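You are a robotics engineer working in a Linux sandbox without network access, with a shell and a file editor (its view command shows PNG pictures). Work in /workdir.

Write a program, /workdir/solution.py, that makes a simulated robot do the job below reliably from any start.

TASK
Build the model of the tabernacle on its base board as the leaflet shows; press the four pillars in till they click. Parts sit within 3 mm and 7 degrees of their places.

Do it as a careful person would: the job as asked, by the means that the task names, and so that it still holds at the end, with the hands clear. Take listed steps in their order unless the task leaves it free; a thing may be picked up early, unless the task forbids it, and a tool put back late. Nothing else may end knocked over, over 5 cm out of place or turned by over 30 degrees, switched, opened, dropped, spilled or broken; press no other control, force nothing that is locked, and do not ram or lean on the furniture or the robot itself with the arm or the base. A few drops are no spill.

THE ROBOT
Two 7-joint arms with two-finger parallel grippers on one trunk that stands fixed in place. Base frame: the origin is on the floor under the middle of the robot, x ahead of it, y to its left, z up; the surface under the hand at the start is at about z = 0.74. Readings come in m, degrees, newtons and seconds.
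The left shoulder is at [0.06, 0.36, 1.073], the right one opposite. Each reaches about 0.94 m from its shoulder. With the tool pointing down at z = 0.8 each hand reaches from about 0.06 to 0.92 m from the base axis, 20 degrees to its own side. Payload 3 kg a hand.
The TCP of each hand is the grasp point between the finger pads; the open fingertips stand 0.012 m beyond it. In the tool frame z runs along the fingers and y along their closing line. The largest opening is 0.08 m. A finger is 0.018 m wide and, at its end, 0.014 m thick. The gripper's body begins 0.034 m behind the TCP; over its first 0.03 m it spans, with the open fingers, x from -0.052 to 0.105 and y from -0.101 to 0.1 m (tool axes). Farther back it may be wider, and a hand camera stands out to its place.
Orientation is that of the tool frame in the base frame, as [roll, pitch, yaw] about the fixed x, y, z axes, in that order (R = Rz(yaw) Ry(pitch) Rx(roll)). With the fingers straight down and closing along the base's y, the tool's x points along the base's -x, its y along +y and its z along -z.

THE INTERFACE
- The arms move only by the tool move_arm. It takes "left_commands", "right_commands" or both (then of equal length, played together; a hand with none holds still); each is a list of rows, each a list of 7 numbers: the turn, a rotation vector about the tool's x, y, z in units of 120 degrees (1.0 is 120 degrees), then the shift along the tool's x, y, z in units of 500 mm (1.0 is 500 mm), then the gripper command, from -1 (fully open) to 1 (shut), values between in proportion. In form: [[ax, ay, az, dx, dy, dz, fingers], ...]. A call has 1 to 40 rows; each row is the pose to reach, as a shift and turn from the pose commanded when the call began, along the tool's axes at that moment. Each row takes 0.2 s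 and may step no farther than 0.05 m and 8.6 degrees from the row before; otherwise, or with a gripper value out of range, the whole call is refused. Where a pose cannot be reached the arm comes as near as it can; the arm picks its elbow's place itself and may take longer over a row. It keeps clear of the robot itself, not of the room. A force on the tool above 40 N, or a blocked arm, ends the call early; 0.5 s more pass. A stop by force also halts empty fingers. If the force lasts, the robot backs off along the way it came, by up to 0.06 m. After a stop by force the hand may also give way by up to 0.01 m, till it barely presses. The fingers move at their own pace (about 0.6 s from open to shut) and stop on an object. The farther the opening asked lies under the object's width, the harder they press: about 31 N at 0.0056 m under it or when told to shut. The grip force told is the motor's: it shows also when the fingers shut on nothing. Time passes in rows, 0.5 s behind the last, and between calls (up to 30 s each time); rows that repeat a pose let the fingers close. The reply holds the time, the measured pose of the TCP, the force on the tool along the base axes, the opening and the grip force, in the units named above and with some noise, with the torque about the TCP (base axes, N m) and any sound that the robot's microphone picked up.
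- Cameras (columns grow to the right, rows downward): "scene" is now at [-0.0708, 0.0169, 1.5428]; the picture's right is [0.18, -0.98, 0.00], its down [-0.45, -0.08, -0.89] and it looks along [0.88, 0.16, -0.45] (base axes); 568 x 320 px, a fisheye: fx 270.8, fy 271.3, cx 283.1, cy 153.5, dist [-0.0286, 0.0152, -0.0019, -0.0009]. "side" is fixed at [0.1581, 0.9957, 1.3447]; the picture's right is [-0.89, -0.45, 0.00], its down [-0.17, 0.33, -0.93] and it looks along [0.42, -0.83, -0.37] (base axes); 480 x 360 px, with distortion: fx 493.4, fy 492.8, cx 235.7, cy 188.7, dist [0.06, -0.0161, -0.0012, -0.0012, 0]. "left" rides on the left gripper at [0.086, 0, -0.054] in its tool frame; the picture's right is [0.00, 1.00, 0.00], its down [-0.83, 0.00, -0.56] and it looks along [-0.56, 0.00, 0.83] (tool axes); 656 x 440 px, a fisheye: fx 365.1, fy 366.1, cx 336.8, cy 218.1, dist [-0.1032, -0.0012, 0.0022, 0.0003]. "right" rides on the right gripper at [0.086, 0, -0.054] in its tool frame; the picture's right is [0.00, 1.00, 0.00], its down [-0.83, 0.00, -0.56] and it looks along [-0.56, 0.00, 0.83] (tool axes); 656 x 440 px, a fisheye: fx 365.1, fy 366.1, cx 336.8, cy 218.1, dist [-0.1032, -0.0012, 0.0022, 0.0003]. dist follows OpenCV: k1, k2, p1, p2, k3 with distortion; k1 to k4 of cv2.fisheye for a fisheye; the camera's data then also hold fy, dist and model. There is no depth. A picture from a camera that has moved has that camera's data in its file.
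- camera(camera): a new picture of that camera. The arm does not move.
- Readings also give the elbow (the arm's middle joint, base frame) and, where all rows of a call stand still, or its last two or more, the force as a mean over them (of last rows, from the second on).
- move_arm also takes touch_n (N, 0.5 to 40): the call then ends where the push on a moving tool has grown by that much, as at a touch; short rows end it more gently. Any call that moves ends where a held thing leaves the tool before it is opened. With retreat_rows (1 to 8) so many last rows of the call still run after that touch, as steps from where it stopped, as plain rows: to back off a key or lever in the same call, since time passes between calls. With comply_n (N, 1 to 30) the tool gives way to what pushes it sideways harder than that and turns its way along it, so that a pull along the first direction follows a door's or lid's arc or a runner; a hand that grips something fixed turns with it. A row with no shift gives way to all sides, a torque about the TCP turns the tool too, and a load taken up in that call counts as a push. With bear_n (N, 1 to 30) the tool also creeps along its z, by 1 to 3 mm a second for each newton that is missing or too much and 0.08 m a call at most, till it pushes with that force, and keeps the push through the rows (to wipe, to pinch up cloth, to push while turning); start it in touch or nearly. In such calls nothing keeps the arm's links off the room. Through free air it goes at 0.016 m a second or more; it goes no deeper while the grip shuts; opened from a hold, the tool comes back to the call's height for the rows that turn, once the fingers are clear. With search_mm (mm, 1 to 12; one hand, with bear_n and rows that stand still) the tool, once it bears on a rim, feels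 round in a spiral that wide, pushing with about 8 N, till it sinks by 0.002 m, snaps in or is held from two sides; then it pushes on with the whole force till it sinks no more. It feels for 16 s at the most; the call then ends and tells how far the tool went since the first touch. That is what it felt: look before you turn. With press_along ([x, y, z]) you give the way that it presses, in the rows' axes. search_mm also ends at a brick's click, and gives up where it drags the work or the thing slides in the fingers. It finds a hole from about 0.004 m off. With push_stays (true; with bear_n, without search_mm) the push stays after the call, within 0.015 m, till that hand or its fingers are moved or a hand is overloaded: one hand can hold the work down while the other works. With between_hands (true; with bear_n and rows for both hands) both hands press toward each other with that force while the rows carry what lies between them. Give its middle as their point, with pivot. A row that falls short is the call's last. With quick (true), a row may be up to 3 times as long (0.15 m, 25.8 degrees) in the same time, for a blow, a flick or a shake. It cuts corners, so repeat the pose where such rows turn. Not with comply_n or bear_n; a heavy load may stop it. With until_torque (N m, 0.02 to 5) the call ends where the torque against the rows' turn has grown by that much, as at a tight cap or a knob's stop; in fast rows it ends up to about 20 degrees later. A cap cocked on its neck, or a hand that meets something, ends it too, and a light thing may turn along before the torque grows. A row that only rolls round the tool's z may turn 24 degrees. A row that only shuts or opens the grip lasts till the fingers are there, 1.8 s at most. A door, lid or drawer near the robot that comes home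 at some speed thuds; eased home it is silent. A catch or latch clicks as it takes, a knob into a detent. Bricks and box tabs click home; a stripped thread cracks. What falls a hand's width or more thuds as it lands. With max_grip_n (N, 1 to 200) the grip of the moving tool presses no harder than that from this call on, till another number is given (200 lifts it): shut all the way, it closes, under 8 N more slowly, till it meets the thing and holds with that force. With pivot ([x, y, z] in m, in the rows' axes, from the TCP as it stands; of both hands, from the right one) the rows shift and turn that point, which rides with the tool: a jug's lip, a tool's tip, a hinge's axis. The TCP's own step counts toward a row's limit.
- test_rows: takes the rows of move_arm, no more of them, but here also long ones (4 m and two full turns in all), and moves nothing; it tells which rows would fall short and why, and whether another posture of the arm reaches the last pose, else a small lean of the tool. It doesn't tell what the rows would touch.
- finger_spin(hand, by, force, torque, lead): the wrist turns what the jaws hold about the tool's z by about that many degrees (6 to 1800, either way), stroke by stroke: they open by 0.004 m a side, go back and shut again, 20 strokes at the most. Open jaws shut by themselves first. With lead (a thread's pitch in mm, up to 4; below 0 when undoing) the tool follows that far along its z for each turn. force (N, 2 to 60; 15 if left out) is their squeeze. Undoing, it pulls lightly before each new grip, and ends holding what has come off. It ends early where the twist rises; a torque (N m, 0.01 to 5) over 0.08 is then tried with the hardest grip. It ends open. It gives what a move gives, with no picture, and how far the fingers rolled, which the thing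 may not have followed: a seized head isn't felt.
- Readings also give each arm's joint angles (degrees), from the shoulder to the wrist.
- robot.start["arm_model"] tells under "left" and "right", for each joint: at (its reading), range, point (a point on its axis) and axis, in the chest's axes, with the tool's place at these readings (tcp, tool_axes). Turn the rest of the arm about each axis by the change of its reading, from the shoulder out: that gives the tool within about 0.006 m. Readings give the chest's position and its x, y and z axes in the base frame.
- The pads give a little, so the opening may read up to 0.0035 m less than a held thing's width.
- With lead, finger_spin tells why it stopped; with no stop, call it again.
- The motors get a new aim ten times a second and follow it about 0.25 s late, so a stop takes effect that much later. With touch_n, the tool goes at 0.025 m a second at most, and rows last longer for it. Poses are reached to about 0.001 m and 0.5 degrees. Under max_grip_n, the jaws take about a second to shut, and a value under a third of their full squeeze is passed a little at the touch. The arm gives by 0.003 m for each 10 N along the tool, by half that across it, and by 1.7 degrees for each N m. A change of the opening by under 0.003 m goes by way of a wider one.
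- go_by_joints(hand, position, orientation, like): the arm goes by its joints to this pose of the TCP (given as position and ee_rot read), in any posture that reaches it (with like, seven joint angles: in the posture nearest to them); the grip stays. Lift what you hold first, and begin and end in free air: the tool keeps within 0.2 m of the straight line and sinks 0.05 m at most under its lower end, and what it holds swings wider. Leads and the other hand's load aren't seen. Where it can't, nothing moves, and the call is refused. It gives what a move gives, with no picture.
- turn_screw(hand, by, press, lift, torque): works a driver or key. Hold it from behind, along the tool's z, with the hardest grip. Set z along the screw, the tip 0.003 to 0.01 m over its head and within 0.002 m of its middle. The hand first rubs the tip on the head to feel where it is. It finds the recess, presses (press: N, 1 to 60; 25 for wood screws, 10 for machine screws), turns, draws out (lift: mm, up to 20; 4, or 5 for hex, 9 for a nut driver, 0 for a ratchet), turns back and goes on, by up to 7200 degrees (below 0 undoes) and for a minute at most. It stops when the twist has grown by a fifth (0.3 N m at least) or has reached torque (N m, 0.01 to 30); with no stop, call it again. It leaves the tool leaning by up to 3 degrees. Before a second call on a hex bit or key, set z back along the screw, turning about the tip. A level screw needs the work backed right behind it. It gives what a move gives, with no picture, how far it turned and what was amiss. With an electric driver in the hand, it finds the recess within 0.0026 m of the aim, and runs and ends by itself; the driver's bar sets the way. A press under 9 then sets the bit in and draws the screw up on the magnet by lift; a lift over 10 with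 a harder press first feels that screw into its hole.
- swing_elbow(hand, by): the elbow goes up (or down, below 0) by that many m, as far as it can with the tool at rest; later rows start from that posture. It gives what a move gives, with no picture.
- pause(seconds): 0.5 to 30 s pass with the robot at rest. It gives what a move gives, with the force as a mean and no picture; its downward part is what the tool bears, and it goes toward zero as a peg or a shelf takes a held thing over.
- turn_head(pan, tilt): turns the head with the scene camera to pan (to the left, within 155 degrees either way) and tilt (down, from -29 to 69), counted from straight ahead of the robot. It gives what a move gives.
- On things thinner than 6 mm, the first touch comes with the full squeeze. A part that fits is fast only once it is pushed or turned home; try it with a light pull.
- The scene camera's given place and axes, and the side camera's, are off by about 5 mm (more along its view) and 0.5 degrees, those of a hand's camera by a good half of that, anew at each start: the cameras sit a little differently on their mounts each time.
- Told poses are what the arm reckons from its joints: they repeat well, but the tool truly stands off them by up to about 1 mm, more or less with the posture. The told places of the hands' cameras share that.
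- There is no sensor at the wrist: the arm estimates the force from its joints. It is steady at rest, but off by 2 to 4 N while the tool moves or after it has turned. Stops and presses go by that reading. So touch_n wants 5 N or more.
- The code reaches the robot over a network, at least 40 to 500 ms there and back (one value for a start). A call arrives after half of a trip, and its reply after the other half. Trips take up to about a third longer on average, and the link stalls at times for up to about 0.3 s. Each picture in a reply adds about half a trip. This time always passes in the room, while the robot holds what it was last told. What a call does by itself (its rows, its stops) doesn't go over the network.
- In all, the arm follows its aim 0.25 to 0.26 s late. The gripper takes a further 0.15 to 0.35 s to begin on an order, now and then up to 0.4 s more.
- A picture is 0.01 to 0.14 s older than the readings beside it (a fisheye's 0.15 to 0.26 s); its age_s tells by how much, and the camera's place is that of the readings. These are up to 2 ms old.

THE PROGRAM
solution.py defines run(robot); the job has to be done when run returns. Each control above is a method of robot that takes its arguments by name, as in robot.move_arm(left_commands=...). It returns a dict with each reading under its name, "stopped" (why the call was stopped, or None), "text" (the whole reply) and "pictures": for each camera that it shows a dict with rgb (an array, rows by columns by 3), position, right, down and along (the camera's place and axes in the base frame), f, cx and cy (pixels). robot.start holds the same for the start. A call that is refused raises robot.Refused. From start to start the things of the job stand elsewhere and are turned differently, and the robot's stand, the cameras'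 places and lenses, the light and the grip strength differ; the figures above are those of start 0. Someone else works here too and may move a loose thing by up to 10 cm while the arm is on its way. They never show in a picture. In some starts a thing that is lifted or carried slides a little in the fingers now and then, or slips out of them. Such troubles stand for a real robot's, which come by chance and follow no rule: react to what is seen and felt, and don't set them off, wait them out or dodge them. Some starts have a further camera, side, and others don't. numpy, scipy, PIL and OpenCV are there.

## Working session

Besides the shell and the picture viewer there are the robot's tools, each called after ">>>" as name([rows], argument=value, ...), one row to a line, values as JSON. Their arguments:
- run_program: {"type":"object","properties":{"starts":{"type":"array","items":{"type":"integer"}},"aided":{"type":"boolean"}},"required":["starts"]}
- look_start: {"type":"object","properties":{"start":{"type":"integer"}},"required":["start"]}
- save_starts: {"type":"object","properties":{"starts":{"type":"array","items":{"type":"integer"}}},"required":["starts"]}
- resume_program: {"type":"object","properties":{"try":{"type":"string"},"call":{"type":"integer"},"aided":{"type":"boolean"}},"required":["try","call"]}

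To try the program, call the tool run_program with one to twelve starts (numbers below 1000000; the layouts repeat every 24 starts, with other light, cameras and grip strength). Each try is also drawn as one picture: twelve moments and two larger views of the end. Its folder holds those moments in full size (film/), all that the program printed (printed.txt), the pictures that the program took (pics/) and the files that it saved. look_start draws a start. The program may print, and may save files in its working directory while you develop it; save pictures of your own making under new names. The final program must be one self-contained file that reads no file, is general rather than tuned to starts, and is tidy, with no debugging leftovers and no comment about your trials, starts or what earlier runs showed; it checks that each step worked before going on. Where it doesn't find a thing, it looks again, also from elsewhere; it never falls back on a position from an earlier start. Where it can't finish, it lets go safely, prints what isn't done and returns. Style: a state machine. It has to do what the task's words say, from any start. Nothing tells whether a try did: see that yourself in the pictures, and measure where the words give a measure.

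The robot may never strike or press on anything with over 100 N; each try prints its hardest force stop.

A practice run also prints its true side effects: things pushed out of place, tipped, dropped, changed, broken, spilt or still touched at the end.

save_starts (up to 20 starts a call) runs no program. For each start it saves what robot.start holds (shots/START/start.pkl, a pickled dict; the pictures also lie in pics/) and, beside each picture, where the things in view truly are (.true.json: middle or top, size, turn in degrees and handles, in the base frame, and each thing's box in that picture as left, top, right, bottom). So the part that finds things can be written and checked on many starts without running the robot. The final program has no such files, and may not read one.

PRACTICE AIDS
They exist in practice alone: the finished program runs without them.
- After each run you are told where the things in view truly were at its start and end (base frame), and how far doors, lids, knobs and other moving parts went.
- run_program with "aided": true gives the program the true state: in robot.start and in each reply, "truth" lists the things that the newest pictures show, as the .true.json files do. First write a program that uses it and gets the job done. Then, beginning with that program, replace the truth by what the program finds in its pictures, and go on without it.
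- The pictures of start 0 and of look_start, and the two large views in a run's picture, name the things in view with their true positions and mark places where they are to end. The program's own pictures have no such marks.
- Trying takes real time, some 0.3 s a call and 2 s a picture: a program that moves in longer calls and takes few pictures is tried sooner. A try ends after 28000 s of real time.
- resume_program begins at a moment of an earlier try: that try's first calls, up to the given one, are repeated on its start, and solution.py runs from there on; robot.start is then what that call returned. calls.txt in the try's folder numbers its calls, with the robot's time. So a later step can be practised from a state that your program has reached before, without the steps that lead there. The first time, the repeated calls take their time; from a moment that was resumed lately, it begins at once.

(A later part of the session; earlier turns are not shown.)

```bash
cd /workdir; cat src/c_edges.py src/d_silhouettes.py
```

```text
# ---------------------------------------------------------------- pictures and their edges

class View:
    """A picture of a hand camera, with the hand as it was at that time."""

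    def __init__(self, side, picture, tool, gap, mount, balance):
        self.side, self.rgb = side, np.asarray(picture['rgb'], np.float32) * np.float32(balance)
        self.focal = np.array([picture['f'], picture['fy']])
        self.middle = np.array([picture['cx'], picture['cy']])
        self.angles = np.linspace(0, 1.35, 700)
        self.radii = self.angles * np.polyval(np.r_[picture['dist'][3::-1], 1], self.angles ** 2)
        self.told = shift(*apply(tool, CAMERA_AT))
        self.told[:3, :3] = Rotation.from_matrix(np.c_[picture['right'], picture['down'], picture['along']]).as_matrix()
        self.tool, self.hand = tool, Body(hand_shape(round(gap / MM, 1)), tool)
        self.pose = self.told @ mount
        self.light = cv2.blur(self.rgb.max(2), (7, 7))
        dark = (self.rgb.max(2) < 14).astype(np.uint8)
        rows, columns = np.indices(dark.shape)
        dark &= np.hypot(columns - self.middle[0], rows - self.middle[1]) > 0.45 * dark.shape[1]
        lit = 1 - cv2.morphologyEx(dark, cv2.MORPH_OPEN, np.ones((5, 5), np.uint8))
        self.room = cv2.distanceTransform(np.pad(lit, 1), cv2.DIST_L2, 3)[1:-1, 1:-1]

    def project_own(self, points):
        aside = np.hypot(points[..., 0], points[..., 1]) + 1e-12
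        radius = np.interp(np.arctan2(aside, points[..., 2]), self.angles, self.radii, right=9.0)
        return self.middle + self.focal * points[..., :2] * (radius / aside)[..., None]

    def project(self, points):
        return self.project_own(apply(inverse(self.pose), points))

    def rays(self, pixels):
        flat = (pixels - self.middle) / self.focal
        angle = np.interp(np.linalg.norm(flat, axis=-1), self.radii, self.angles)[..., None]
        return np.concatenate([unit(flat) * np.sin(angle), np.cos(angle)], -1) @ self.pose[:3, :3].T

    def margin(self, pixels):
        """How many pixels each place lies inside the lit picture."""
        return sample(self.room, pixels)

    @property
    def eye(self):
        return self.pose[:3, 3]


def sample(image, pixels):
    """The image's values at pixel places of any array shape; zero outside of it."""
    flat = np.asarray(pixels, np.float32).reshape(-1, 2)
    padded = np.zeros((len(flat) // 512 * 512 + 512, 2), np.float32)
    padded[:len(flat)] = flat
    values = cv2.remap(image, padded.reshape(-1, 512, 2), None, cv2.INTER_LINEAR)
    return values.reshape(len(padded), -1)[:len(flat)].reshape(np.shape(pixels)[:-1] + image.shape[2:])


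def tint(rgb):
    """Colour without brightness, on a scale where a colour cast is only an offset."""
    logs = np.log(np.asarray(rgb, np.float32) + 10)
    return logs - logs.mean(-1, keepdims=True)


TINTS = tint(list(COLOURS.values()))
LIGHTNESS = np.log(np.mean(list(COLOURS.values()), 1))


class Outline:
    """The edge points of a body that a view should show, and where the picture does show them."""

    def __init__(self, view, body, others):
        self.view, shape = view, body.shape
        sight = shape.points - apply(inverse(body.pose), view.eye)
        left, right = np.sum(sight * shape.left, 1) < 0, np.sum(sight * shape.right, 1) < 0
        index = np.flatnonzero(np.where(shape.facet, left != right, left | right))
        points = apply(body.pose, shape.points[index])
        pixels = view.project(points)
        along = view.project(points + shape.tangents[index] @ body.pose[:3, :3].T * MM) - pixels
        keep = (view.margin(pixels) > 5) & (np.linalg.norm(along, axis=1) > 0.25)
        index, points, pixels, along = index[keep], points[keep], pixels[keep], along[keep]
        across = unit(along) @ np.array([[0.0, 1.0], [-1.0, 0.0]])
        probes = view.rays(pixels + np.array([-1.6, -0.3, 0.3, 1.6])[:, None, None] * across).reshape(-1, 3)
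        depth, paint, normal, owner = (a.reshape((5, len(index)) + a.shape[1:]) for a in cast(
            view.eye, np.r_[probes, unit(points - view.eye)], [body] + others))
        seen = (depth[4] > np.linalg.norm(points - view.eye, axis=1) - 0.4 * MM) & (owner[1:3] == 0).any(0)
        seen &= (paint != PAINT['hidden']).all(0) & (paint[0] == paint[1]) & (paint[2] == paint[3])
        crease = (np.sum(normal[1] * normal[2], 1) < 0.6) & (np.sum(normal[0] * normal[3], 1) < 0.6)
        keep = seen & ((paint[1] != paint[2]) | crease)
        self.index, self.across, self.paints = index[keep], across[keep], paint[1:3, keep]
        self.points = shape.points[self.index]
        self.contrast = TINTS[self.paints[1]] - TINTS[self.paints[0]]
        self.coloured = (np.linalg.norm(self.contrast, axis=1) > 0.2) & (self.paints > 0).all(0)
        self.worth = shape.share[self.index] * np.minimum(1, np.linalg.norm(along[keep], axis=1) / 2)
        self.worth *= np.where(self.paints[0] == self.paints[1], 0.25, 1.0)
        self.worth *= np.clip((sample(view.light, pixels[keep]) - 10) / 25, 0.1, 1)
        self.outer = (owner[1] != owner[2])[keep] & self.coloured
        self.scale = view.focal[0] / np.linalg.norm(points[keep] - view.eye, axis=1)
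        outward = (owner[1] == 0)[keep].astype(float) - (owner[2] == 0)[keep]
        self.swelling = np.c_[outward, outward * self.scale]
        self.found, self.weight = pixels[keep], np.zeros(len(self.index))

    def search(self, pose, reach):
        """Looks across each edge, with the body at this pose, for the likeliest step in colour within reach pixels."""
        self.reach = reach = np.broadcast_to(reach, len(self.index))
        if not len(self.index):
            return self
        pixels = self.view.project(apply(pose, self.points))
        steps = np.arange(-np.ceil(reach.max()) - 3, np.ceil(reach.max()) + 3.1, 0.5)
        line = pixels[:, None] + steps[:, None] * self.across[:, None]
        along = (self.across @ np.array([[0.0, 1.0], [-1.0, 0.0]]))[:, None]
        rgb = sum(sample(self.view.rgb, line + k * along) for k in (-1.2, 0, 1.2)) / 3
        before, after = (rgb[:, :-12] + rgb[:, 2:-10]) / 2, (rgb[:, 10:-2] + rgb[:, 12:]) / 2
        slope = (rgb[:, 7:-5] + rgb[:, 8:-4] - rgb[:, 4:-8] - rgb[:, 5:-7]) / 2
        steps, size = steps[6:-6], np.linalg.norm(self.contrast, axis=1)[:, None]
        match = np.einsum('nkc,nc->nk', tint(after) - tint(before), unit(self.contrast)) / (0.6 * size + 1e-6)
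        lighter = (LIGHTNESS[self.paints[1]] - LIGHTNESS[self.paints[0]])[:, None] * (self.paints > 0).all(0)[:, None]
        plain = np.where((np.abs(lighter) > 0.2) & (lighter * slope.sum(2) < 0), 0.1, 1.0)
        gate = np.where(self.coloured[:, None], np.clip(match, 0, 1) ** 2, plain)
        steep = np.linalg.norm(slope, axis=2)
        strength = np.minimum(steep / (rgb.mean((1, 2))[:, None] + 25), 0.5) ** 0.5 * gate
        peak = (steep >= np.roll(steep, 1, 1)) & (steep >= np.roll(steep, -1, 1)) & (steep > 5)
        peak[:, [0, -1]] = False
        peak &= (np.abs(steps) < reach[:, None] + 0.5) & (self.view.margin(line[:, 6:-6]) > 4)
        score = peak * strength * np.exp(-0.5 * (steps / reach[:, None]) ** 2)
        rows, best = np.arange(len(score)), np.clip(score.argmax(1), 1, len(steps) - 2)
        a, b, c = (steep[rows, best + k] for k in (-1, 0, 1))
        offset = steps[best] + 0.5 * np.clip((a - c) / (2 * (a - 2 * b + c) - 1e-6), -0.5, 0.5)
        self.found = pixels + offset[:, None] * self.across
        self.weight = self.worth * np.clip((strength[rows, best] * peak[rows, best] - 0.1) / 0.35, 0, 1)
        self.weight *= np.where(self.outer, 1.0, np.minimum(1.0, (4 / reach) ** 3))
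        return self

    def misses(self, in_camera):
        """How many pixels each found edge lies from the model's, with the body at this pose in the camera's frame."""
        return np.sum((self.view.project_own(apply(in_camera, self.points)) - self.found) * self.across, 1)


def settle(misses, weights, x, spread, scale, rounds=3):
    """Robust least squares: minimises the weighted misses, with a prior of the given spread around zero."""
    x, spread = np.array(x, float), np.asarray(spread, float)
    steps = np.minimum(spread, 1.0) * 1e-3
    for _ in range(rounds):
        now = misses(x)
        slopes = np.array([(misses(x + step) - now) / step.sum() for step in np.diag(steps)]).T * spread
        robust = weights / (1 + (now / scale) ** 2) ** 2
        normal = slopes.T @ (slopes * robust[:, None]) + np.eye(len(x))
        x -= spread * np.linalg.solve(normal, slopes.T @ (robust * now) + x / spread)
    return x, spread * np.sqrt(np.diag(np.linalg.inv(normal)))


def spread_of(millimetres, degrees):
    """How far a pose may be off along and about its three axes."""
    return np.r_[np.broadcast_to(millimetres, 3) * MM, np.broadcast_to(degrees, 3)]


def agreement(outlines, misses):
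    """The share of the expected edges that are found where they should be."""
    hits = np.concatenate([outline.weight for outline in outlines]) * np.exp(-0.5 * (misses / 1.2) ** 2)
    return hits.sum() / (sum(outline.worth.sum() for outline in outlines) + 3)


class Fit:
    """The pose of a body refined by the edges that some views show within reach mm of its own.

    The spread is meant in the frame, else in the body's axes. The outline may swell or shrink a little, in pixels
    and in size, so that this isn't taken for a change in distance.
    """

    SWELL = (0.3, 0.12 * MM)

    def __init__(self, views, body, others, spread, reach, frame=None):
        frame = body.pose if frame is None else frame
        within = inverse(frame) @ body.pose
        cameras = [inverse(view.pose) @ frame for view in views]

        def misses(x):
            return np.concatenate([outline.misses(camera @ nudge(x[:6]) @ within) + outline.swelling @ x[6:]
                                   for outline, camera in zip(outlines, cameras)])

        x, self.pose = np.zeros(8), body.pose
        for number, power in enumerate(np.linspace(1, 0, 5)):
            if number % 2 == 0:
                outlines = [Outline(view, Body(body.shape, self.pose), others + [view.hand]) for view in views]
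            for outline in outlines:
                outline.search(self.pose, 2 * np.clip(reach * MM * outline.scale / 2, 2, 20) ** power)
            weights, reaches = (np.concatenate([getattr(o, name) for o in outlines]) for name in ('weight', 'reach'))
            x, self.doubt = settle(misses, 0.5 * weights, x, np.r_[spread, self.SWELL], reaches / 2.5)
            self.pose = frame @ nudge(x[:6]) @ within
        self.six, self.outlines, self.quality = x, outlines, agreement(outlines, misses(x))
        self.hidden = sum(outline.worth.sum() for outline in outlines) < 13


def best_fit(views, body, others, spread, reach, frame=None):
    """A fit within that reach; if it is poor, the best of it and of fits with other reaches."""
    best = Fit(views, body, others, spread, reach, frame)
    for factor in (0.5, 1.8):
        if best.quality < 0.62:
            other = Fit(views, body, others, spread, factor * reach, frame)
            best = other if other.quality > best.quality + 0.03 else best
    return best


def by_planks(view, wall, others, inertia, rise):
    """The pose of a wall, seen edge on, at which the joints of its planks and its lower corner lie on lines in the picture.

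    The wall is only moved in its own plane, up by so many mm at most, and only if that explains the picture better by
    more than the inertia.
    """
    def at(image, points):
        return sample(image, view.project(apply(wall.pose, points * MM)))

    (half, _, top), eye = wall.shape.high / MM, apply(inverse(wall.pose), view.eye) / MM
    outward = np.array([np.sign(eye[0]), 0, 0])
    corner = max([outward * (half - 0.2) + 10 * UP, outward * (half - 4.4)], key=lambda point: outward @ unit(point - eye))
    marks = np.r_[np.linspace(-half, half, round(half / 6.25) + 1).clip(0.8 - half)[:, None] * outward + top * UP, [corner]]
    sights = apply(wall.pose, (marks[:, None] + np.outer((-3, 0, 3, 7), outward)) * MM).reshape(-1, 3) - view.eye
    depth, paint = cast(view.eye, unit(sights), others)[:2]
    weights = 1.0 * (depth > np.linalg.norm(sights, axis=1)).reshape(-1, 4).all(1)
    weights[-1] *= 4 * (outward @ eye > half + 5 and PAINT['gold'] not in paint[-4:])

    along, drop, tilt = (a.reshape(-1, 1) for a in np.mgrid[-6:6:61j, -4:18:89j, -4:4:17j])
    (x, _, z), pivot = marks.T, top - 15
    points = np.stack([x + along + np.radians(tilt) * (z - pivot), 0 * x * drop, z - drop - np.radians(tilt) * x], -1)
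    logs = np.log(cv2.GaussianBlur(view.rgb, (0, 0), 0.7) + 20)
    slopes = np.linalg.norm(np.dstack([cv2.Sobel(logs, -1, k, 1 - k) / 8 for k in (0, 1)]), axis=2)
    lines = cv2.GaussianBlur(slopes, (0, 0), 1.3)
    plain = np.percentile(at(lines, np.linspace(marks[0], marks[-2], 200)), 40) + 0.002
    between = np.minimum(*(at(lines, points + side * 6 * outward) for side in SIGNS))
    seen = np.log(np.clip(at(lines, points) / np.maximum(between, plain), 1, 12))
    gold = np.float32(tint(view.rgb) @ TINTS[PAINT['gold']])
    level = max(0.2, np.median(at(gold, outward * half + np.outer(range(18, 40), UP))))
    inside, outside = (np.clip(2.5 * at(gold, points[:, -1] + side * 1.3 * outward) / level - 0.9, 0, 1) for side in SIGNS)
    seen[:, -1] *= inside * (1 - outside)
    seen[:, :-1] *= np.clip(2.5 * at(gold, points[:, :-1] * (0.92, 1, 1)) / level - 0.5, 0, 1)

    odd = (0.6 * np.log(1 + (along / 1.2) ** 2 + (drop / 0.6) ** 2) + 0.8 * np.log(1 + (tilt / 0.6) ** 2)).ravel()
    best = np.argmax(seen @ weights - odd - inertia * (odd > 1e-6) - 100 * (drop.ravel() < -rise))
    if (seen[best] > 0.5) @ weights < 0.45 * (weights.sum() + 1):
        return wall.pose
    return wall.pose @ spot_on(along[best, 0], 0, pivot - drop[best, 0]) @ turn('y', tilt[best, 0]) @ spot_on(0, 0, -pivot)


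def pad_edges(view, picture, reach):
    """Where the picture shows the open fingers' dark pads meet their light backs, and the directions across those edges."""
    pixels, along, outward = (view.project(apply(view.tool, PAD_EDGES + offset * MM)) for offset in (0, PAD_ALONG, PAD_OUTWARD))
    across = unit(along - pixels) @ np.array([[0.0, 1.0], [-1.0, 0.0]])
    across *= np.sign(np.sum(across * (outward - pixels), 1))[:, None]
    steps = np.arange(-reach, reach + 0.1, 0.2)
    line = pixels[:, None] + steps[:, None] * across[:, None]
    rise = sample(picture, line + across[:, None]) - sample(picture, line - across[:, None])
    return line[np.arange(len(line)), rise.argmax(1)], across


def calibrate(views, board, doubt, others):
    """Finds how a camera sits on its hand, and the board's pose within the doubt.

    Views of the board from many sides tell how the camera is turned, and the open fingers in them where it is.
    """
    def cameras(x):
        return [view.told @ nudge(x[6:12]) @ nudge(six) for view, six in zip(views, x[12:].reshape(-1, 6))]

    def misses(x):
        pose = board.pose @ nudge(x[:6])
        pads = views[0].project_own(apply(inverse(views[0].told @ nudge(x[6:12])) @ views[0].tool, PAD_EDGES))
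        return np.concatenate([outline.misses(inverse(camera) @ pose) for outline, camera in zip(outlines, cameras(x))]
                              + [np.sum((pads - found) * across, 1)])

    spread = np.r_[doubt, spread_of(3, 0.5), np.tile(spread_of(0.5, 0.08), len(views))]
    x, picture = np.zeros(len(spread)), np.mean([view.rgb for view in views], (0, 3))
    for reach in (30, 18, 10, 6, 4, 3, 2):
        body = Body(board.shape, board.pose @ nudge(x[:6]))
        views[0].pose = views[0].told @ nudge(x[6:12])
        found, across = pad_edges(views[0], picture, max(reach, 8))
        for view, camera in zip(views, cameras(x)):
            view.pose = camera
        outlines = [Outline(view, body, others + [view.hand]).search(body.pose, reach) for view in views]
        weights = np.concatenate([outline.weight for outline in outlines])
        scales = np.maximum(reach / 2.5, np.r_[np.full(len(weights), 0.8), np.full(len(found), 3)])
        x = settle(misses, np.r_[0.5 * weights, np.ones(len(found))], x, spread, scales, 2)[0]
    on_board, on_pads = np.split(misses(x), [-len(found)])
    return nudge(x[6:12]), board.pose @ nudge(x[:6]), min(agreement(outlines, on_board), np.mean(np.abs(on_pads) < 1))


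# ---------------------------------------------------------------- finding things by their colours and silhouettes

def chroma(rgb):
    """Colour without brightness, as a point of a plane with grey at its origin."""
    red, green, blue = np.moveaxis(np.asarray(rgb, np.float32) + 2, -1, 0)
    total = red + green + blue
    return np.stack([0.707 * (red - blue) / total, 1.225 * (green / total - 1 / 3)], -1)


CHROMAS = chroma(list(COLOURS.values()))


def balance_of(view):
    """The channel gains that give the table top, the bluest large area where the table stands, its known colour."""
    pixels = view.project(np.mgrid[0.57:0.95:0.004, -0.58:0.16:0.004, TABLE_TOP:1:1].reshape(3, -1).T)
    rgb = sample(cv2.blur(view.rgb, (5, 5)), pixels[view.margin(pixels) > 10])
    rgb = rgb[rgb.min(1) > 20]
    if len(rgb) < 2000:
        return None
    blueness = np.log(rgb[:, 2] / rgb[:, 0])
    level = np.percentile(blueness, 88)
    for _ in range(3):
        table = np.abs(blueness - level) < 0.08
        level = np.median(blueness[table])
    gains = np.array(COLOURS['table']) / np.median(rgb[table] / rgb[table].sum(1)[:, None], 0)
    return gains / gains.mean()


def misfit(chromas, paint):
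    """From 0, where a colour is that of the paint (one, or one for each), to 1, where it surely is not."""
    known = CHROMAS[paint]
    strength, way, off = np.linalg.norm(known, axis=-1), unit(known), chromas - known
    along = np.sum(off * way, -1) / (0.04 + 0.55 * strength)
    across = (off[..., 0] * way[..., 1] - off[..., 1] * way[..., 0]) / (0.03 + 0.2 * strength)
    return np.where(paint == PAINT['unknown'], 0.6, np.minimum(1, np.hypot(along, across)))


class Evidence:
    """A view set against what is known of the scene, to tell where a further thing would explain it better."""

    STEP = 3

    def __init__(self, view, bodies):
        self.view = view
        rows, columns = np.indices(view.rgb.shape[:2])[:, 1::self.STEP, 1::self.STEP]
        rays = view.rays(np.stack([columns, rows], -1).reshape(-1, 2))
        self.depth, self.paint = (a.reshape(rows.shape) for a in cast(view.eye, rays, bodies + [view.hand])[:2])

    def gains(self, points, paints, slack):
        """For each paint what it gains at these points, which may lie the slack behind known things; and which are seen."""
        pixels = self.view.project(points)
        cells = np.clip(np.rint((pixels[..., ::-1] - 1) / self.STEP).astype(int), 0, np.array(self.depth.shape) - 1)
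        depth, known = (a[cells[..., 0], cells[..., 1]] for a in (self.depth, self.paint))
        seen = (self.view.margin(pixels) > 3) & (known != PAINT['hidden'])
        seen &= depth > np.linalg.norm(points - self.view.eye, axis=-1) - slack
        colours = chroma(sample(self.view.rgb, pixels))
        before = misfit(colours, known)
        return [np.float32((before - misfit(colours, paint)) * seen) for paint in paints], seen


class Plan:
    """A map of the work area from above."""

    CELL = 3 * MM
    POINTS = np.stack(np.mgrid[0.35:1.2:CELL, -0.8:0.55:CELL], -1)

    def __init__(self, evidence, height, paints, reach=0.42):
        points = np.dstack([self.POINTS, np.full(self.POINTS.shape[:2], height)])
        total = light = self.count = np.zeros(points.shape[:2])
        for item in evidence:
            gains, seen = item.gains(points, paints, 0.02)
            seen &= np.linalg.norm(points - item.view.eye, axis=-1) < reach
            total, self.count = total + np.max(gains, 0).clip(0) * seen, self.count + seen
            light = light + sample(item.view.light, item.view.project(points)) * seen
        self.gain, self.light = np.float32([total, light] / np.maximum(self.count, 1))
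        self.points = points

    def peaks(self, size, count, allowed=True):
        """The places where a thing of this size is likeliest."""
        smooth, found = cv2.GaussianBlur(self.gain, (0, 0), size / 4 / self.CELL) * allowed, []
        while len(found) < count and smooth.max() > 0.06:
            found.append(self.points[np.unravel_index(smooth.argmax(), smooth.shape)])
            smooth[np.linalg.norm(self.points - found[-1], axis=-1) < size] = 0
        return found

    def patches(self, mask):
        """The outlines of a mask's patches, without specks."""
        mask = cv2.morphologyEx(mask.astype(np.uint8), cv2.MORPH_OPEN, np.ones((7, 7), np.uint8))
        contours = cv2.findContours(mask, cv2.RETR_EXTERNAL, cv2.CHAIN_APPROX_SIMPLE)[0]
        return [self.POINTS[contour[:, 0, 1], contour[:, 0, 0]] for contour in contours]


class Window:
    """What a view shows round one place, redrawn as by a pinhole camera that aims at it."""

    def __init__(self, evidence, centre, shape, offsets, cell):
        eye, leeway, self.cell, self.shape = evidence.view.eye, offsets[:, 0].max() + 0.7 * offsets[:, 2].max(), cell, shape
        self.distance, ahead = np.linalg.norm(centre - eye), unit(centre - eye)
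        right = unit(np.cross(evidence.view.pose[:3, 1], ahead))
        self.axes = np.c_[right, np.cross(ahead, right), ahead]
        self.inner, outer = int(1.05 * shape.radius / cell) + 2, int(leeway / cell) + 1
        steps = np.arange(-self.inner - outer, self.inner + outer + 1) * cell
        points = centre + steps[None, :, None] * self.axes[:, 0] + steps[:, None, None] * self.axes[:, 1]
        self.paints = sorted({solid.paint for solid in shape.solids} - {PAINT['hidden']})
        self.gains, seen = evidence.gains(points, self.paints, shape.radius + leeway / 2)
        self.worth = seen[outer:-outer, outer:-outer].mean() ** 2 / self.distance
        moved = offsets @ self.axes
        self.places = np.float32(moved[:, :2] * self.distance / (self.distance + moved[:, 2:]) / cell + outer)

    def scores(self, rotation):
        """The gain in area for the shape so turned, with its middle at each offset from the place; and its whole area."""
        local = (self.shape.corners - self.shape.centre) @ (self.axes.T @ rotation).T
        flat = local[:, :2] * self.distance / np.maximum(self.distance + local[:, 2:], 0.03) / self.cell
        corners, start = np.int32(np.rint((flat + self.inner) * 16)), 0
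        canvas = np.zeros((2 * self.inner + 1,) * 2, np.uint8)
        for solid in self.shape.solids:
            cv2.fillConvexPoly(canvas, cv2.convexHull(corners[start:start + len(solid.corners)]), solid.paint, shift=4)
            start += len(solid.corners)
        total = sum(cv2.matchTemplate(gain, np.float32(canvas == paint), cv2.TM_CCORR)
                    for gain, paint in zip(self.gains, self.paints))
        return sample(total, self.places) * self.cell ** 2, np.count_nonzero(canvas) * self.cell ** 2


Match = collections.namedtuple('Match', 'gain share pose')


def match_turns(evidence, shape, centre, turns, leeway, rise=0.0):
    """The best match near a place for a shape in each of the turns, the best first.

    A match tells the area of the views that it explains better, and what share of its silhouette that is.
    """
    cell = max(MM, shape.radius / 45)
    steps, heights = (np.arange(-int(most / step), int(most / step) + 1) * step for most, step in ((leeway, cell), (rise, 2 * cell)))
    offsets = np.stack(np.meshgrid(steps, steps, heights), -1).reshape(-1, 3)
    windows = sorted((Window(item, centre, shape, offsets, cell) for item in evidence), key=lambda window: -window.worth)
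    windows, matches = [window for window in windows[:4] if window.worth > 0.3 * windows[0].worth], []
    for turned in turns if windows else ():
        gains, areas = (np.mean(values, 0) for values in zip(*(window.scores(turned[:3, :3]) for window in windows)))
        pose = shift(*centre + offsets[gains.argmax()] - apply(turned, shape.centre)) @ turned
        matches.append(Match(gains.max(), gains.max() / areas, pose))
    return sorted(matches, key=lambda match: -match.gain) or [Match(-1.0, 0.0, shift(*centre))]


def match_upright(evidence, shape, place, yaws, leeway):
    """The best match near a place for a shape that stands on the table."""
    centre = np.r_[place[:2], TABLE_TOP + shape.centre[2]]
    return match_turns(evidence, shape, centre, [turn('z', yaw) for yaw in yaws], leeway)[0]


def locate(evidence, shape, place, yaws, leeway):
    """As match_upright, and then once more with finer turns round the best."""
    coarse = match_upright(evidence, shape, place, yaws, leeway)
    if len(yaws) == 1:
        return coarse
    finer = yaw_of(coarse.pose) + np.linspace(-0.8, 0.8, 9) * (yaws[1] - yaws[0])
    return match_upright(evidence, shape, apply(coarse.pose, shape.centre), finer, leeway / 2)


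def match_fallen(evidence, kind, place):
    """Likely matches for a kind that has come down near a place: on any of its sides, or leaning any way."""
    def near(match, turns, part):
        return match_turns(evidence, shape, apply(match.pose, shape.centre), turns, part * shape.radius, part * shape.radius)

    def unlike(matches, count):
        chosen = []
        for match in matches[:300]:
            if len(chosen) < count and all(apart(match.pose, same)[1] > 30 for other in chosen for same in kind.alike(other.pose)):
                chosen.append(match)
        return chosen

    shape, yaws = kind.shape, [turn('z', yaw) for yaw in range(0, 360, 15)]
    resting = [[yaw @ rest for yaw in yaws] for rest in rests_of(kind)]
    leaning = [yaw @ turn('y', tilt) @ turn('z', spin) for yaw in yaws for tilt in range(10, 180, 16)
               for spin in kind.yaws(15 / np.sin(np.radians(tilt)))]
    first = match_turns(evidence, shape, np.r_[place[:2], TABLE_TOP + 0.03], sum(resting, []), 0.012 + 0.3 * shape.radius, 0.03)[0]
    matches = [near(match, [turn('z', yaw) @ match.pose for yaw in range(-10, 11, 2)], 0.15)[0]
               for turns in resting for match in unlike(near(first, turns, 0.3), 4)]
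    for match in unlike(near(first, leaning, 0.35), 6):
        for step in (7, 4, 2):
            match = near(match, [nudge((0, 0, 0, *by)) @ match.pose for by in itertools.product((-step, 0, step), repeat=3)], 0.15)[0]
        matches.append(match)
    return matches
```

```bash
cd /workdir; cat src/e_scene.py src/f_arm.py
```

```text
# ---------------------------------------------------------------- what is known of the scene

ON_TABLE = spread_of((4, 4, 0.7), (0.2, 0.2, 8))
FALLEN = spread_of((3, 3, 1.5), (5, 5, 8))
TUMBLED = spread_of(3, 8)
IN_HOST = spread_of((2, 2, 0.5), (3, 3, 2))
SEATED = spread_of((1, 1, 0.3), (0.4, 0.4, 2))
IN_RACK = spread_of((1.5, 0.5, 0.5), (2, 0.1, 0.7))
LOADS = {BOARD: [], LEAFLET: [], RACK: list(zip(RACK_LOAD, RACK_SPOTS)), HOLDER: [(PILLAR, spot) for spot in HOLDER_SPOTS]}
BRIGHT = {PAINT[paint] for paint in ('gold', 'bronze', 'flame', 'water', 'red', 'purple')}
LANDMARKS = {BOARD: (['wood'], BOARD_TOP), RACK: (['grey', 'gold', 'red', 'purple'], 30), HOLDER: (['grey', 'gold'], 19)}


class Thing:
    """A thing on the table. Its host is what it stands in, and its place is set once it is known to sit in the model.

    Grips that have failed on it are kept, so that others are tried first.
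    """

    def __init__(self, kind, pose, host=None):
        self.kind, self.pose, self.host, self.place = kind, pose, host, None
        self.home, self.detours, self.failed_grips = pose, 0, []

    @property
    def seat(self):
        return self.place and self.place.seat

    @property
    def fallen(self):
        """Whether it is upright neither in a host nor on the table."""
        lean = lean_of(self.pose)
        return lean > 20 if self.host else lean > 5 or abs(self.pose[2, 3] - TABLE_TOP) > 4 * MM

    @property
    def body(self):
        return Body(self.kind.shape, self.pose)

    @property
    def boxes(self):
        return self.kind.boxes.at(self.pose)

    @property
    def root(self):
        return self.host.root if self.host else self

    def rides_on(self, other):
        return self is other or (self.host is not None and self.host.rides_on(other))


def groove_of(rack, pose):
    """The groove of the rack in which a panel stands, and the panel's turn about it from plumb."""
    groove = min((rack.pose @ spot for spot in RACK_SPOTS), key=lambda groove: apart(groove, pose)[0])
    _, across, up = groove[:3, :3].T @ pose[:3, 1]
    return groove, np.degrees(np.arctan(up / across))


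class Scene:
    """The table, the fixed things round it and the things on it. A thing that is lost or in a hand has no pose."""

    def __init__(self):
        self.top, self.low, self.high, self.things = TABLE_TOP, None, None, []
        self.table, self.room = None, Boxes.of([])
        self.unknown = Boxes.of([(800, 0, 600, 1600, 0, TABLE_TOP / MM + 100)])

    def all(self, kind):
        return [thing for thing in self.things if thing.kind is kind]

    def one(self, kind):
        return next(iter(self.all(kind)), None)

    def present(self, without=()):
        return [thing for thing in self.things if thing.pose is not None and thing not in without]

    def waiting(self, kind):
        return [thing for thing in self.present() if thing.kind is kind and not thing.seat]

    def fallen(self):
        return [thing for thing in self.present() if thing.kind not in LOADS and thing.fallen]

    def riders(self, thing):
        return [other for other in self.present() if other.rides_on(thing)]

    def bodies(self, without=()):
        return [thing.body for thing in self.present(without)] + [self.table]

    def obstacles(self, without=()):
        placed = (thing.boxes if thing.kind is LEAFLET else thing.boxes.columns() for thing in self.present(without))
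        return sum(placed, self.room + self.unknown)

    def move(self, thing, pose):
        """Gives a thing a new pose, and all that rides on it with it."""
        change = nudge(six_of(pose @ inverse(thing.pose)))
        for other in self.riders(thing):
            other.pose = change @ other.pose

    @contextlib.contextmanager
    def supposing(self, thing, pose):
        before = [(other, other.pose) for other in self.riders(thing)]
        self.move(thing, pose)
        yield
        for other, pose in before:
            other.pose = pose

    def inside(self, points, margin=0.0):
        return np.all((points[..., :2] > self.low + margin) & (points[..., :2] < self.high - margin), -1)

    def evidence(self, views, without=()):
        bodies = self.bodies(without)
        return [Evidence(view, bodies) for view in views]

    def confirm(self, views, thing, reach=5, more=()):
        """Refines the pose of a thing, and first that of what it stands in; says whether it is seen about there."""
        if thing.host and not self.confirm(views, thing.host, reach, more) and thing.host.host is None:
            return False
        return self.refine(views, thing, reach, more)

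    def refine(self, views, thing, reach=5, more=()):
        """Refines the pose of one thing; a panel may lean either way in its groove of the rack."""
        kind, start, others = thing.kind, thing.place.pose if thing.place else thing.pose, self.bodies([thing]) + list(more)
        if thing.host and thing.host.kind is RACK:
            groove, lean = groove_of(thing.host, start)
            starts = [about(groove, 'x', by - lean) @ start for by in ((lean, 0, -4, 4) if reach > 3 else (lean,))]
            fit = max((Fit(views, Body(kind.shape, pose), others, IN_RACK, 2.5, groove) for pose in starts), key=lambda fit: fit.quality)
        elif thing.host:
            fit = best_fit(views, Body(kind.shape, start), others, SEATED if thing.place else IN_HOST, reach)
        elif thing.fallen:
            fit = best_fit(views, thing.body, others, FALLEN, reach, shift(*thing.body.centre))
        else:
            if kind in FURNITURE and reach > 3:
                yaws = yaw_of(start) + kind.yaws(15 if kind.round else 9) - (0 if kind.round else 180 / kind.turns)
                match = locate(self.evidence(views, [thing]), kind.shape, start[:3, 3], yaws, 0.012)
                if match.share < 0.1:
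                    return False
                start, reach = match.pose, 2.5
            fit = best_fit(views, Body(kind.shape, start), others, ON_TABLE, reach)
        if thing.place and fit.hidden:
            return True
        if fit.quality > 0.25:
            self.move(thing, fit.pose)
        return fit.quality > 0.25

    def sits(self, views, thing, pose):
        """Whether the views show a thing at this pose in its seat about as well as at any pose near it, or hide it there."""
        body, others = Body(thing.kind.shape, pose), self.bodies([thing])
        seated = Fit(views, body, others, SEATED, 1.8)
        if seated.quality > 0.6 or seated.hidden:
            return True
        return seated.quality > max(0.25, best_fit(views, body, others, IN_HOST * (1, 1, 6, 2, 2, 2), 4).quality - 0.15)

    def likeness(self, views, thing, pose, frame, more):
        """How well the views agree with a thing and all that rides on it at about this pose, or tilted about the frame."""
        with self.supposing(thing, pose):
            return Fit(views, thing.body, self.bodies([thing]) + more, FALLEN, 4, frame).quality

    def find_table(self, views):
        """Finds the table top. The room's wall stands at its right edge, and unknown things on the table to its left."""
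        evidence = [Evidence(view, []) for view in views]
        plans = [Plan(evidence, self.top, [PAINT[paint] for paint in paints]) for paints in (['table'], ['table', 'warm table'])]
        blue, bluish = (plan.patches(cv2.medianBlur(plan.gain, 5) > 0.22) for plan in plans)
        if not blue:
            return False
        outline = np.concatenate(blue + [max(bluish, key=lambda patch: cv2.contourArea(np.float32(patch)))])
        self.low, self.high = outline.min(0), outline.max(0)
        (front, right), (_, left), top = self.low / MM, self.high / MM, self.top / MM
        slab = (front + 260, (left + right) / 2, 520, left - right, top - 30, top)
        self.table = Body(Shape(block(*slab, 'table'), 1.0), np.eye(4))
        self.room = Boxes.of([slab, (front + 200, left + 400, 600, 800, top - 30, top),
                              (600, right - 107, 1600, 200, 0, 2500), (front - 500, right - 70, 740, 200, 0, 2500),
                              (front + 625, 0, 200, 2000, 0, 2500)])
        plan = Plan(evidence, self.top, [PAINT['paper']])
        beside = (Plan.POINTS[..., 1] > self.high[1] + 0.02) & (Plan.POINTS[..., 0] > self.low[0] - 0.02) & (plan.count > 0)
        bare = (plan.gain > 0.15) & (plan.light > 0.5 * np.median(np.r_[plan.light[beside], 0]))
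        for patch in plan.patches(beside & ~bare):
            low, high = patch.min(0) / MM, patch.max(0) / MM
            self.room += Boxes.of([(*(low + high) / 2, *(high - low), top, top + 100)])
        return bool(np.all(self.high - self.low > (0.15, 0.7)))

    def find_stand(self, views, kind):
        """Finds the board, the rack or the holder, with all that it carries, by its paints, its silhouette and its edges."""
        stand = self.one(kind)
        riders = self.riders(stand) if stand else []
        loads = [(thing.kind, inverse(stand.pose) @ thing.pose) for thing in riders if thing is not stand] if stand else LOADS[kind]
        shape, evidence, (paints, height) = loaded(kind, loads), self.evidence(views, riders), LANDMARKS[kind]
        plan = Plan(evidence, self.top + height * MM, [PAINT[paint] for paint in paints])
        matches = [locate(evidence, shape, place, np.arange(0, 360 / (1 if stand else kind.turns), 8), 0.4 * shape.radius)
                   for place in plan.peaks(1.2 * shape.radius, 3, self.inside(Plan.POINTS))]
        best = max(matches, key=lambda match: match.gain, default=None)
        if best is None or best.share < 0.15:
            return False
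        if not stand:
            stand = Thing(kind, best.pose)
            self.things += [stand] + [Thing(load, best.pose @ spot, stand) for load, spot in loads]
        fits = []
        for yaw in (0, 180) if kind is BOARD else (0,):
            self.move(stand, best.pose @ turn('z', yaw))
            fits.append(Fit(views, stand.body, self.bodies([stand]), ON_TABLE, 8))
        self.move(stand, max(fits, key=lambda fit: fit.quality).pose)
        return True

    def find_leaflet(self, views):
        """Finds the leaflet by its foot: the long line behind the board where the table ends and white paper begins."""
        board, leaflet = self.one(BOARD), self.one(LEAFLET)
        evidence = [Evidence(view, [board.body]) for view in views]
        blue, white = (Plan(evidence, self.top, [PAINT[paint]]).gain > 0.2 for paint in ('table', 'paper'))
        line = Plan.POINTS[np.roll(blue, 1, 0) & np.roll(white, -1, 0) & self.inside(Plan.POINTS, 0.03)]
        line = line[(line[:, 0] > board.pose[0, 3]) & (np.abs(line[:, 1] - board.pose[1, 3]) < 0.3)]
        if len(line) < 60:
            return False
        line = line[np.abs(line[:, 0] - np.median(line[:, 0])) < 0.012]
        slope, offset = np.polyfit(line[:, 1], line[:, 0], 1)
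        middles = np.percentile(line[:, 1], (1, 99)) + np.array([1, -1]) * LEAFLET.shape.high[1]
        bodies = [Body(LEAFLET.shape, upright(offset + slope * y, y, self.top, -np.degrees(slope))) for y in middles]
        fit = max((Fit(views, body, self.bodies([leaflet]), ON_TABLE, 8) for body in bodies), key=lambda fit: fit.quality)
        if fit.quality < 0.3:
            return False
        if leaflet:
            leaflet.pose = fit.pose
        else:
            self.things.append(Thing(LEAFLET, fit.pose))
        return True

    def find_furniture(self, views):
        """Gives each small part that is missing the likeliest of the unexplained patches on the table."""
        missing = [thing for thing in self.things if thing.kind in FURNITURE and thing.pose is None]
        evidence = self.evidence(views)
        paints = {solid.paint for thing in missing for solid in thing.kind.shape.solids} & BRIGHT
        places = Plan(evidence, self.top + 0.012, paints).peaks(0.03, len(missing) + 4, self.inside(Plan.POINTS, -0.005))
        matches = [(thing, match_upright(evidence, thing.kind.shape, place, thing.kind.yaws(15), 0.016))
                   for thing in missing for place in places]
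        for thing, match in sorted(matches, key=lambda pair: -pair[1].gain):
            if match.share < 0.12 or thing.pose is not None:
                continue
            if all(np.linalg.norm(match.pose[:2, 3] - other.pose[:2, 3]) > 0.022 for other in self.present()):
                thing.pose = locate(evidence, thing.kind.shape, match.pose[:3, 3], thing.kind.yaws(15), 0.008).pose

    def strays(self, evidence, kind):
        """The places of unexplained patches with the colours of a kind, on the table and at the height of the board."""
        paints, size = {solid.paint for solid in kind.shape.solids} & BRIGHT, max(0.03, kind.shape.radius)
        plans = [Plan(evidence, self.top + height, paints) for height in (0.008, 0.027)]
        plans[0].gain = np.where(self.over_board(Plan.POINTS), plans[1].gain, plans[0].gain)
        return plans[0].peaks(size, 3, self.inside(Plan.POINTS, -0.005))

    def over_board(self, points, margin=0.0):
        board = self.one(BOARD).pose
        return np.all(np.abs((points[..., :2] - board[:2, 3]) @ board[:2, :2]) < BOARD.shape.high[:2] + margin, -1)

    def recognise(self, views, thing, near, goals):
        """Finds how a part stands, lies or leans near a place, and whether it is in the host of one of the goals."""
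        evidence, others, kind, shape = self.evidence(views), self.bodies(), thing.kind, thing.kind.shape
        matches = [match_turns(evidence, shape, apply(goal.pose, shape.centre), [goal.pose], 2 * MM)[0]
                   for goal in goals if np.linalg.norm(goal.pose[:2, 3] - near[:2]) < 0.1]
        for place in [place for place in self.strays(evidence, kind) if np.linalg.norm((place - near)[:2]) < 0.09][:2]:
            matches += match_fallen(evidence, kind, place)
        matches = sorted((match for match in matches if match.share > 0.12), key=lambda match: -match.gain)
        best = 0.35
        for match in [match for match in matches[:16] if match.gain > 0.6 * matches[0].gain]:
            body = Body(shape, match.pose)
            fit = best_fit(views, body, others, TUMBLED, 3, shift(*body.centre))
            score = fit.quality * (match.gain / matches[0].gain) ** 0.5 + 0.07 * fit.pose[2, 2] + 0.04 * (lean_of(fit.pose) < 8)
            if score > best:
                best, thing.pose = score, fit.pose
        if thing.pose is not None:
            thing.pose = shift(z=max(0, self.top - apply(thing.pose, shape.corners)[:, 2].min())) @ thing.pose
            thing.host = next((goal.host for goal in goals if goal.holds(thing.pose)), None)
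            if not thing.host and lean_of(thing.pose) < 8 and abs(thing.pose[2, 3] - self.top) < 3 * MM:
                thing.pose = upright(*thing.pose[:2, 3], self.top, yaw_of(thing.pose))


# ---------------------------------------------------------------- the arms

class Kinematics:
    """Where an arm's links are at given joint angles (in radians), and the angles that reach a pose."""

    SEEDS = np.radians([[swing, 35, twist - 0.8 * swing, 110, 0, 40, roll]
                        for swing in (-10, 15, 40, 60) for twist in (0, 20) for roll in (-160, -90, 0, 80)])
    RADII = np.array([65, 65, 70, 70, 70, 60, 60]) * MM

    def __init__(self, start, side):
        model, chest = start['arm_model'][side], np.array(start['chest position'])
        self.at, self.limits = np.radians(model['at']), np.radians(model['range']) + (0.06, -0.06)
        self.points, self.axes = np.array(model['point']) + chest, unit(np.array(model['axis']))
        self.crosses = [np.cross(np.eye(3), axis) for axis in self.axes]
        self.tool = shift(*model['tcp'] + chest)
        self.tool[:3, :3] = Rotation.from_matrix(np.transpose(model['tool_axes'])).as_matrix()
        self.inward = 1 if side == 'right' else -1

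    def forward(self, joints):
        """For rows of joint angles: the tool's poses, and the joints' points and axes."""
        poses, points, axes = np.tile(np.eye(4), (len(joints), 1, 1)), [], []
        for point, axis, cross, angle in zip(self.points, self.axes, self.crosses, (joints - self.at).T[..., None, None]):
            points.append(poses[:, :3, :3] @ point + poses[:, :3, 3])
            axes.append(poses[:, :3, :3] @ axis)
            poses[:, :3, :3] = poses[:, :3, :3] @ (np.eye(3) + np.sin(angle) * cross + (1 - np.cos(angle)) * (cross @ cross))
            poses[:, :3, 3] = points[-1] - poses[:, :3, :3] @ point
        return poses @ self.tool, np.stack(points, 1), np.stack(axes, 1)

    def solve(self, target, joints, any_roll=False):
        """Those solutions for the pose that are found from these rows of joint angles.

        With any_roll, the last joint stops at its limit where the pose asks for more.
        """
        limits = np.r_[self.limits[:6], [(-np.inf, np.inf)]] if any_roll else self.limits
        for _ in range(30):
            poses, points, axes = self.forward(joints)
            twist = Rotation.from_matrix(target[:3, :3] @ poses[:, :3, :3].transpose(0, 2, 1)).as_rotvec()
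            errors = np.c_[target[:3, 3] - poses[:, :3, 3], 0.3 * twist]
            reached = np.linalg.norm(errors, axis=1) < 0.3 * MM
            if reached.all():
                break
            slopes = np.concatenate([np.cross(axes, poses[:, None, :3, 3] - points), 0.3 * axes], 2)
            steps = (slopes @ np.linalg.solve(slopes.transpose(0, 2, 1) @ slopes + 2e-4 * np.eye(6), errors[..., None]))[..., 0]
            joints = np.clip(joints + steps / np.maximum(1, np.abs(steps).max(1, keepdims=True) / 0.4), *limits.T)
        return np.clip(joints[reached], *self.limits.T)

    def clearance(self, joints, obstacles):
        """For rows of joint angles, how far the links from the elbow to the wrist stay from the obstacles."""
        _, points, axes = self.forward(joints)
        elbow, wrist = points[:, 3], points[:, 4]
        balls = [elbow + 0.055 * axes[:, 3], elbow - 0.055 * axes[:, 3]] + [elbow + k * (wrist - elbow) for k in (0.25, 0.5, 0.75)]
        balls += [wrist, wrist + 0.15 * (elbow - wrist) + 0.075 * self.inward * axes[:, 5]]
        return (obstacles.distance(np.stack(balls, 1)) - self.RADII).min(1)

    def posture(self, target, obstacles, near=None):
        """A plain posture for the pose that keeps off the obstacles and the joints' limits, or None."""
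        joints = self.solve(target, self.SEEDS if near is None else np.r_[self.SEEDS, near[None]])
        if not len(joints):
            return None
        room = self.clearance(joints, obstacles)
        slack = np.minimum(joints - self.limits[:, 0], self.limits[:, 1] - joints).min(1)
        cost = 0.3 * np.abs(joints[:, 4]) + 0.2 * np.abs(joints[:, 2]) + 15 * (0.08 - room).clip(0) + 3 * (0.15 - slack).clip(0)
        cost += 0 if near is None else 0.1 * np.abs(joints - near).sum(1)
        best = np.argmin(cost + 100 * (room < 0.012))
        return joints[best] if room[best] >= 0.012 else None

    def stretch(self, tools):
        """About how far the wrist is from the shoulder at these tool poses; 0.719 m is the most there is."""
        along = tools[..., :3, 2]
        sight = tools[..., :3, 3] - 0.207 * along - self.points[0]
        ahead = np.sum(sight * along, -1)
        return np.hypot(ahead, np.sqrt(np.sum(sight ** 2, -1) - ahead ** 2) - 0.088)

    def roll(self, tools):
        """About how far the last joint is from the middle of its range at these tool poses, in degrees."""
        along = tools[..., :3, 2]
        across = np.cross(UP, tools[..., :3, 3] - 0.207 * along - self.points[0])
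        angle = np.arctan2(np.sum(across * tools[..., :3, 0], -1), np.sum(across * tools[..., :3, 1], -1))
        return (np.degrees(self.inward * angle - self.limits[6].mean()) + 180) % 360 - 180


class Dropped(Exception):
    """What the hand held has left it."""


class Blocked(Exception):
    """A move could not be made as planned."""


class Arm:
    """One arm with its hand and camera.

    While it holds a thing, width is that thing's width between the pads. Snaps and pops are added to the list of sounds.
    """

    def __init__(self, robot, side, sounds):
        self.robot, self.side, self.kinematics = robot, side, Kinematics(robot.start, side)
        self.mount, self.balances = np.eye(4), []
        self.opening, self.width, self.sounds = WIDEST, None, sounds
        self.rest = shift(0.40, -0.35 * self.kinematics.inward, 1.07) @ DOWN
        self.read(robot.start)

    def read(self, reply):
        self.pose = shift(*reply[f'{self.side}_position'])
        self.pose[:3, :3] = Rotation.from_euler('xyz', reply[f'{self.side}_ee_rot'], degrees=True).as_matrix()
        self.joints = np.radians(reply[f'{self.side}_joint angles'])
        self.gap, self.force = reply[f'{self.side}_finger_gap'], np.array(reply[f'{self.side}_ft_force'])
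        self.stopped = reply.get('stopped')
        heard = ' '.join(line for line in reply.get('text', '').splitlines() if line.startswith('heard'))
        self.sounds += re.findall('snap|pop', heard.replace('click', 'snap'))
        if self.width and ('left the tool' in (self.stopped or '') or self.gap < 0.3 * self.width):
            self.width = None
            raise Dropped

    def send(self, sixes, **options):
        rows = [[*map(float, six[3:] / 120), *map(float, six[:3] / 0.5), 1 - 2 * self.opening / WIDEST] for six in sixes]
        self.read(self.robot.move_arm(**{f'{self.side}_commands': rows}, **options))

    def step(self, target, speed=0.1, **options):
        """One straight move toward the pose at a speed in m/s, eased unless it feels its way; says whether it ran to its end."""
        six = six_of(inverse(self.pose) @ target)
        count = int(min(38, max(np.linalg.norm(six[:3]) / (0.2 * speed), np.linalg.norm(six[3:]) / 5))) + 1
        parts = np.minimum(1, np.arange(1, count + 2) / count)
        self.send(np.outer(parts if options else parts ** 2 * (3 - 2 * parts), six), **options)
        return not self.stopped

    def move(self, target, speed=0.1, point=None):
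        """Goes straight to the pose. The arm stands in steps of 1 mm; it tries for the best one for a point of the tool."""
        for within in (2, 2, 2) if point is None else (0.35, 0.5, 0.6, 0.7, 0.8):
            if not self.step(target, speed):
                raise Blocked(self.stopped)
            miss = (self.pose - target)[:3] @ np.r_[np.zeros(3) if point is None else point, 1] / MM
            if max(np.hypot(*miss[:2]), abs(miss[2]) - 0.5, apart(self.pose, target)[1] - 0.5) < within:
                return
        if np.linalg.norm(miss) > 3:
            raise Blocked('the pose is out of reach')

    def feel(self, target, force=7.0, speed=0.012):
        """Goes straight toward the pose till it is there or something is firmly in the way; tells how far short it is."""
        for _ in range(8):
            before = self.pose
            if not self.step(target, speed, touch_n=force) and 'blocked' in self.stopped:
                raise Blocked(self.stopped)
            if not self.stopped or apart(before, self.pose)[0] < 0.5 * MM:
                break
        return apart(self.pose, target)[0]

    def swing(self, target, joints, splits=2):
        """Turns the joints evenly to a posture; where the robot refuses, it goes there in halves."""
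        angles = Rotation.from_matrix(target[:3, :3]).as_euler('xyz', degrees=True)
        try:
            self.read(self.robot.go_by_joints(hand=self.side, position=target[:3, 3].tolist(), orientation=angles.tolist(),
                                              like=np.degrees(joints).tolist()))
        except self.robot.Refused as refusal:
            if not splits:
                raise Blocked(str(refusal))
            half = (self.joints + joints) / 2
            self.swing(self.kinematics.forward(half[None])[0][0], half, splits - 1)
            self.swing(target, joints, splits - 1)
        if self.stopped:
            raise Blocked(self.stopped)

    def open(self, gap):
        before, self.opening, self.width = self.opening, min(gap, WIDEST), None
        if self.opening != before:
            self.send([np.zeros(6)] * 3)

    def shut(self, least, most):
        """Closes on a thing, and says whether one of a width in this range is held."""
        self.opening = 0.0
        self.send([np.zeros(6)] * 4)
        self.width = self.gap if max(least - 3 * MM, 1.5 * MM) < self.gap < most + 2 * MM else None
        return self.width is not None

    def look(self):
        self.read(self.robot.pause(seconds=0.5))
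        picture = self.robot.camera(camera=self.side)['pictures'][self.side]
        gains = balance_of(View(self.side, picture, self.pose, self.gap, self.mount, 1)) if len(self.balances) < 5 else None
        self.balances += [] if gains is None else [gains]
        return View(self.side, picture, self.pose, self.gap, self.mount, np.median(self.balances or [np.ones(3)], 0))
```

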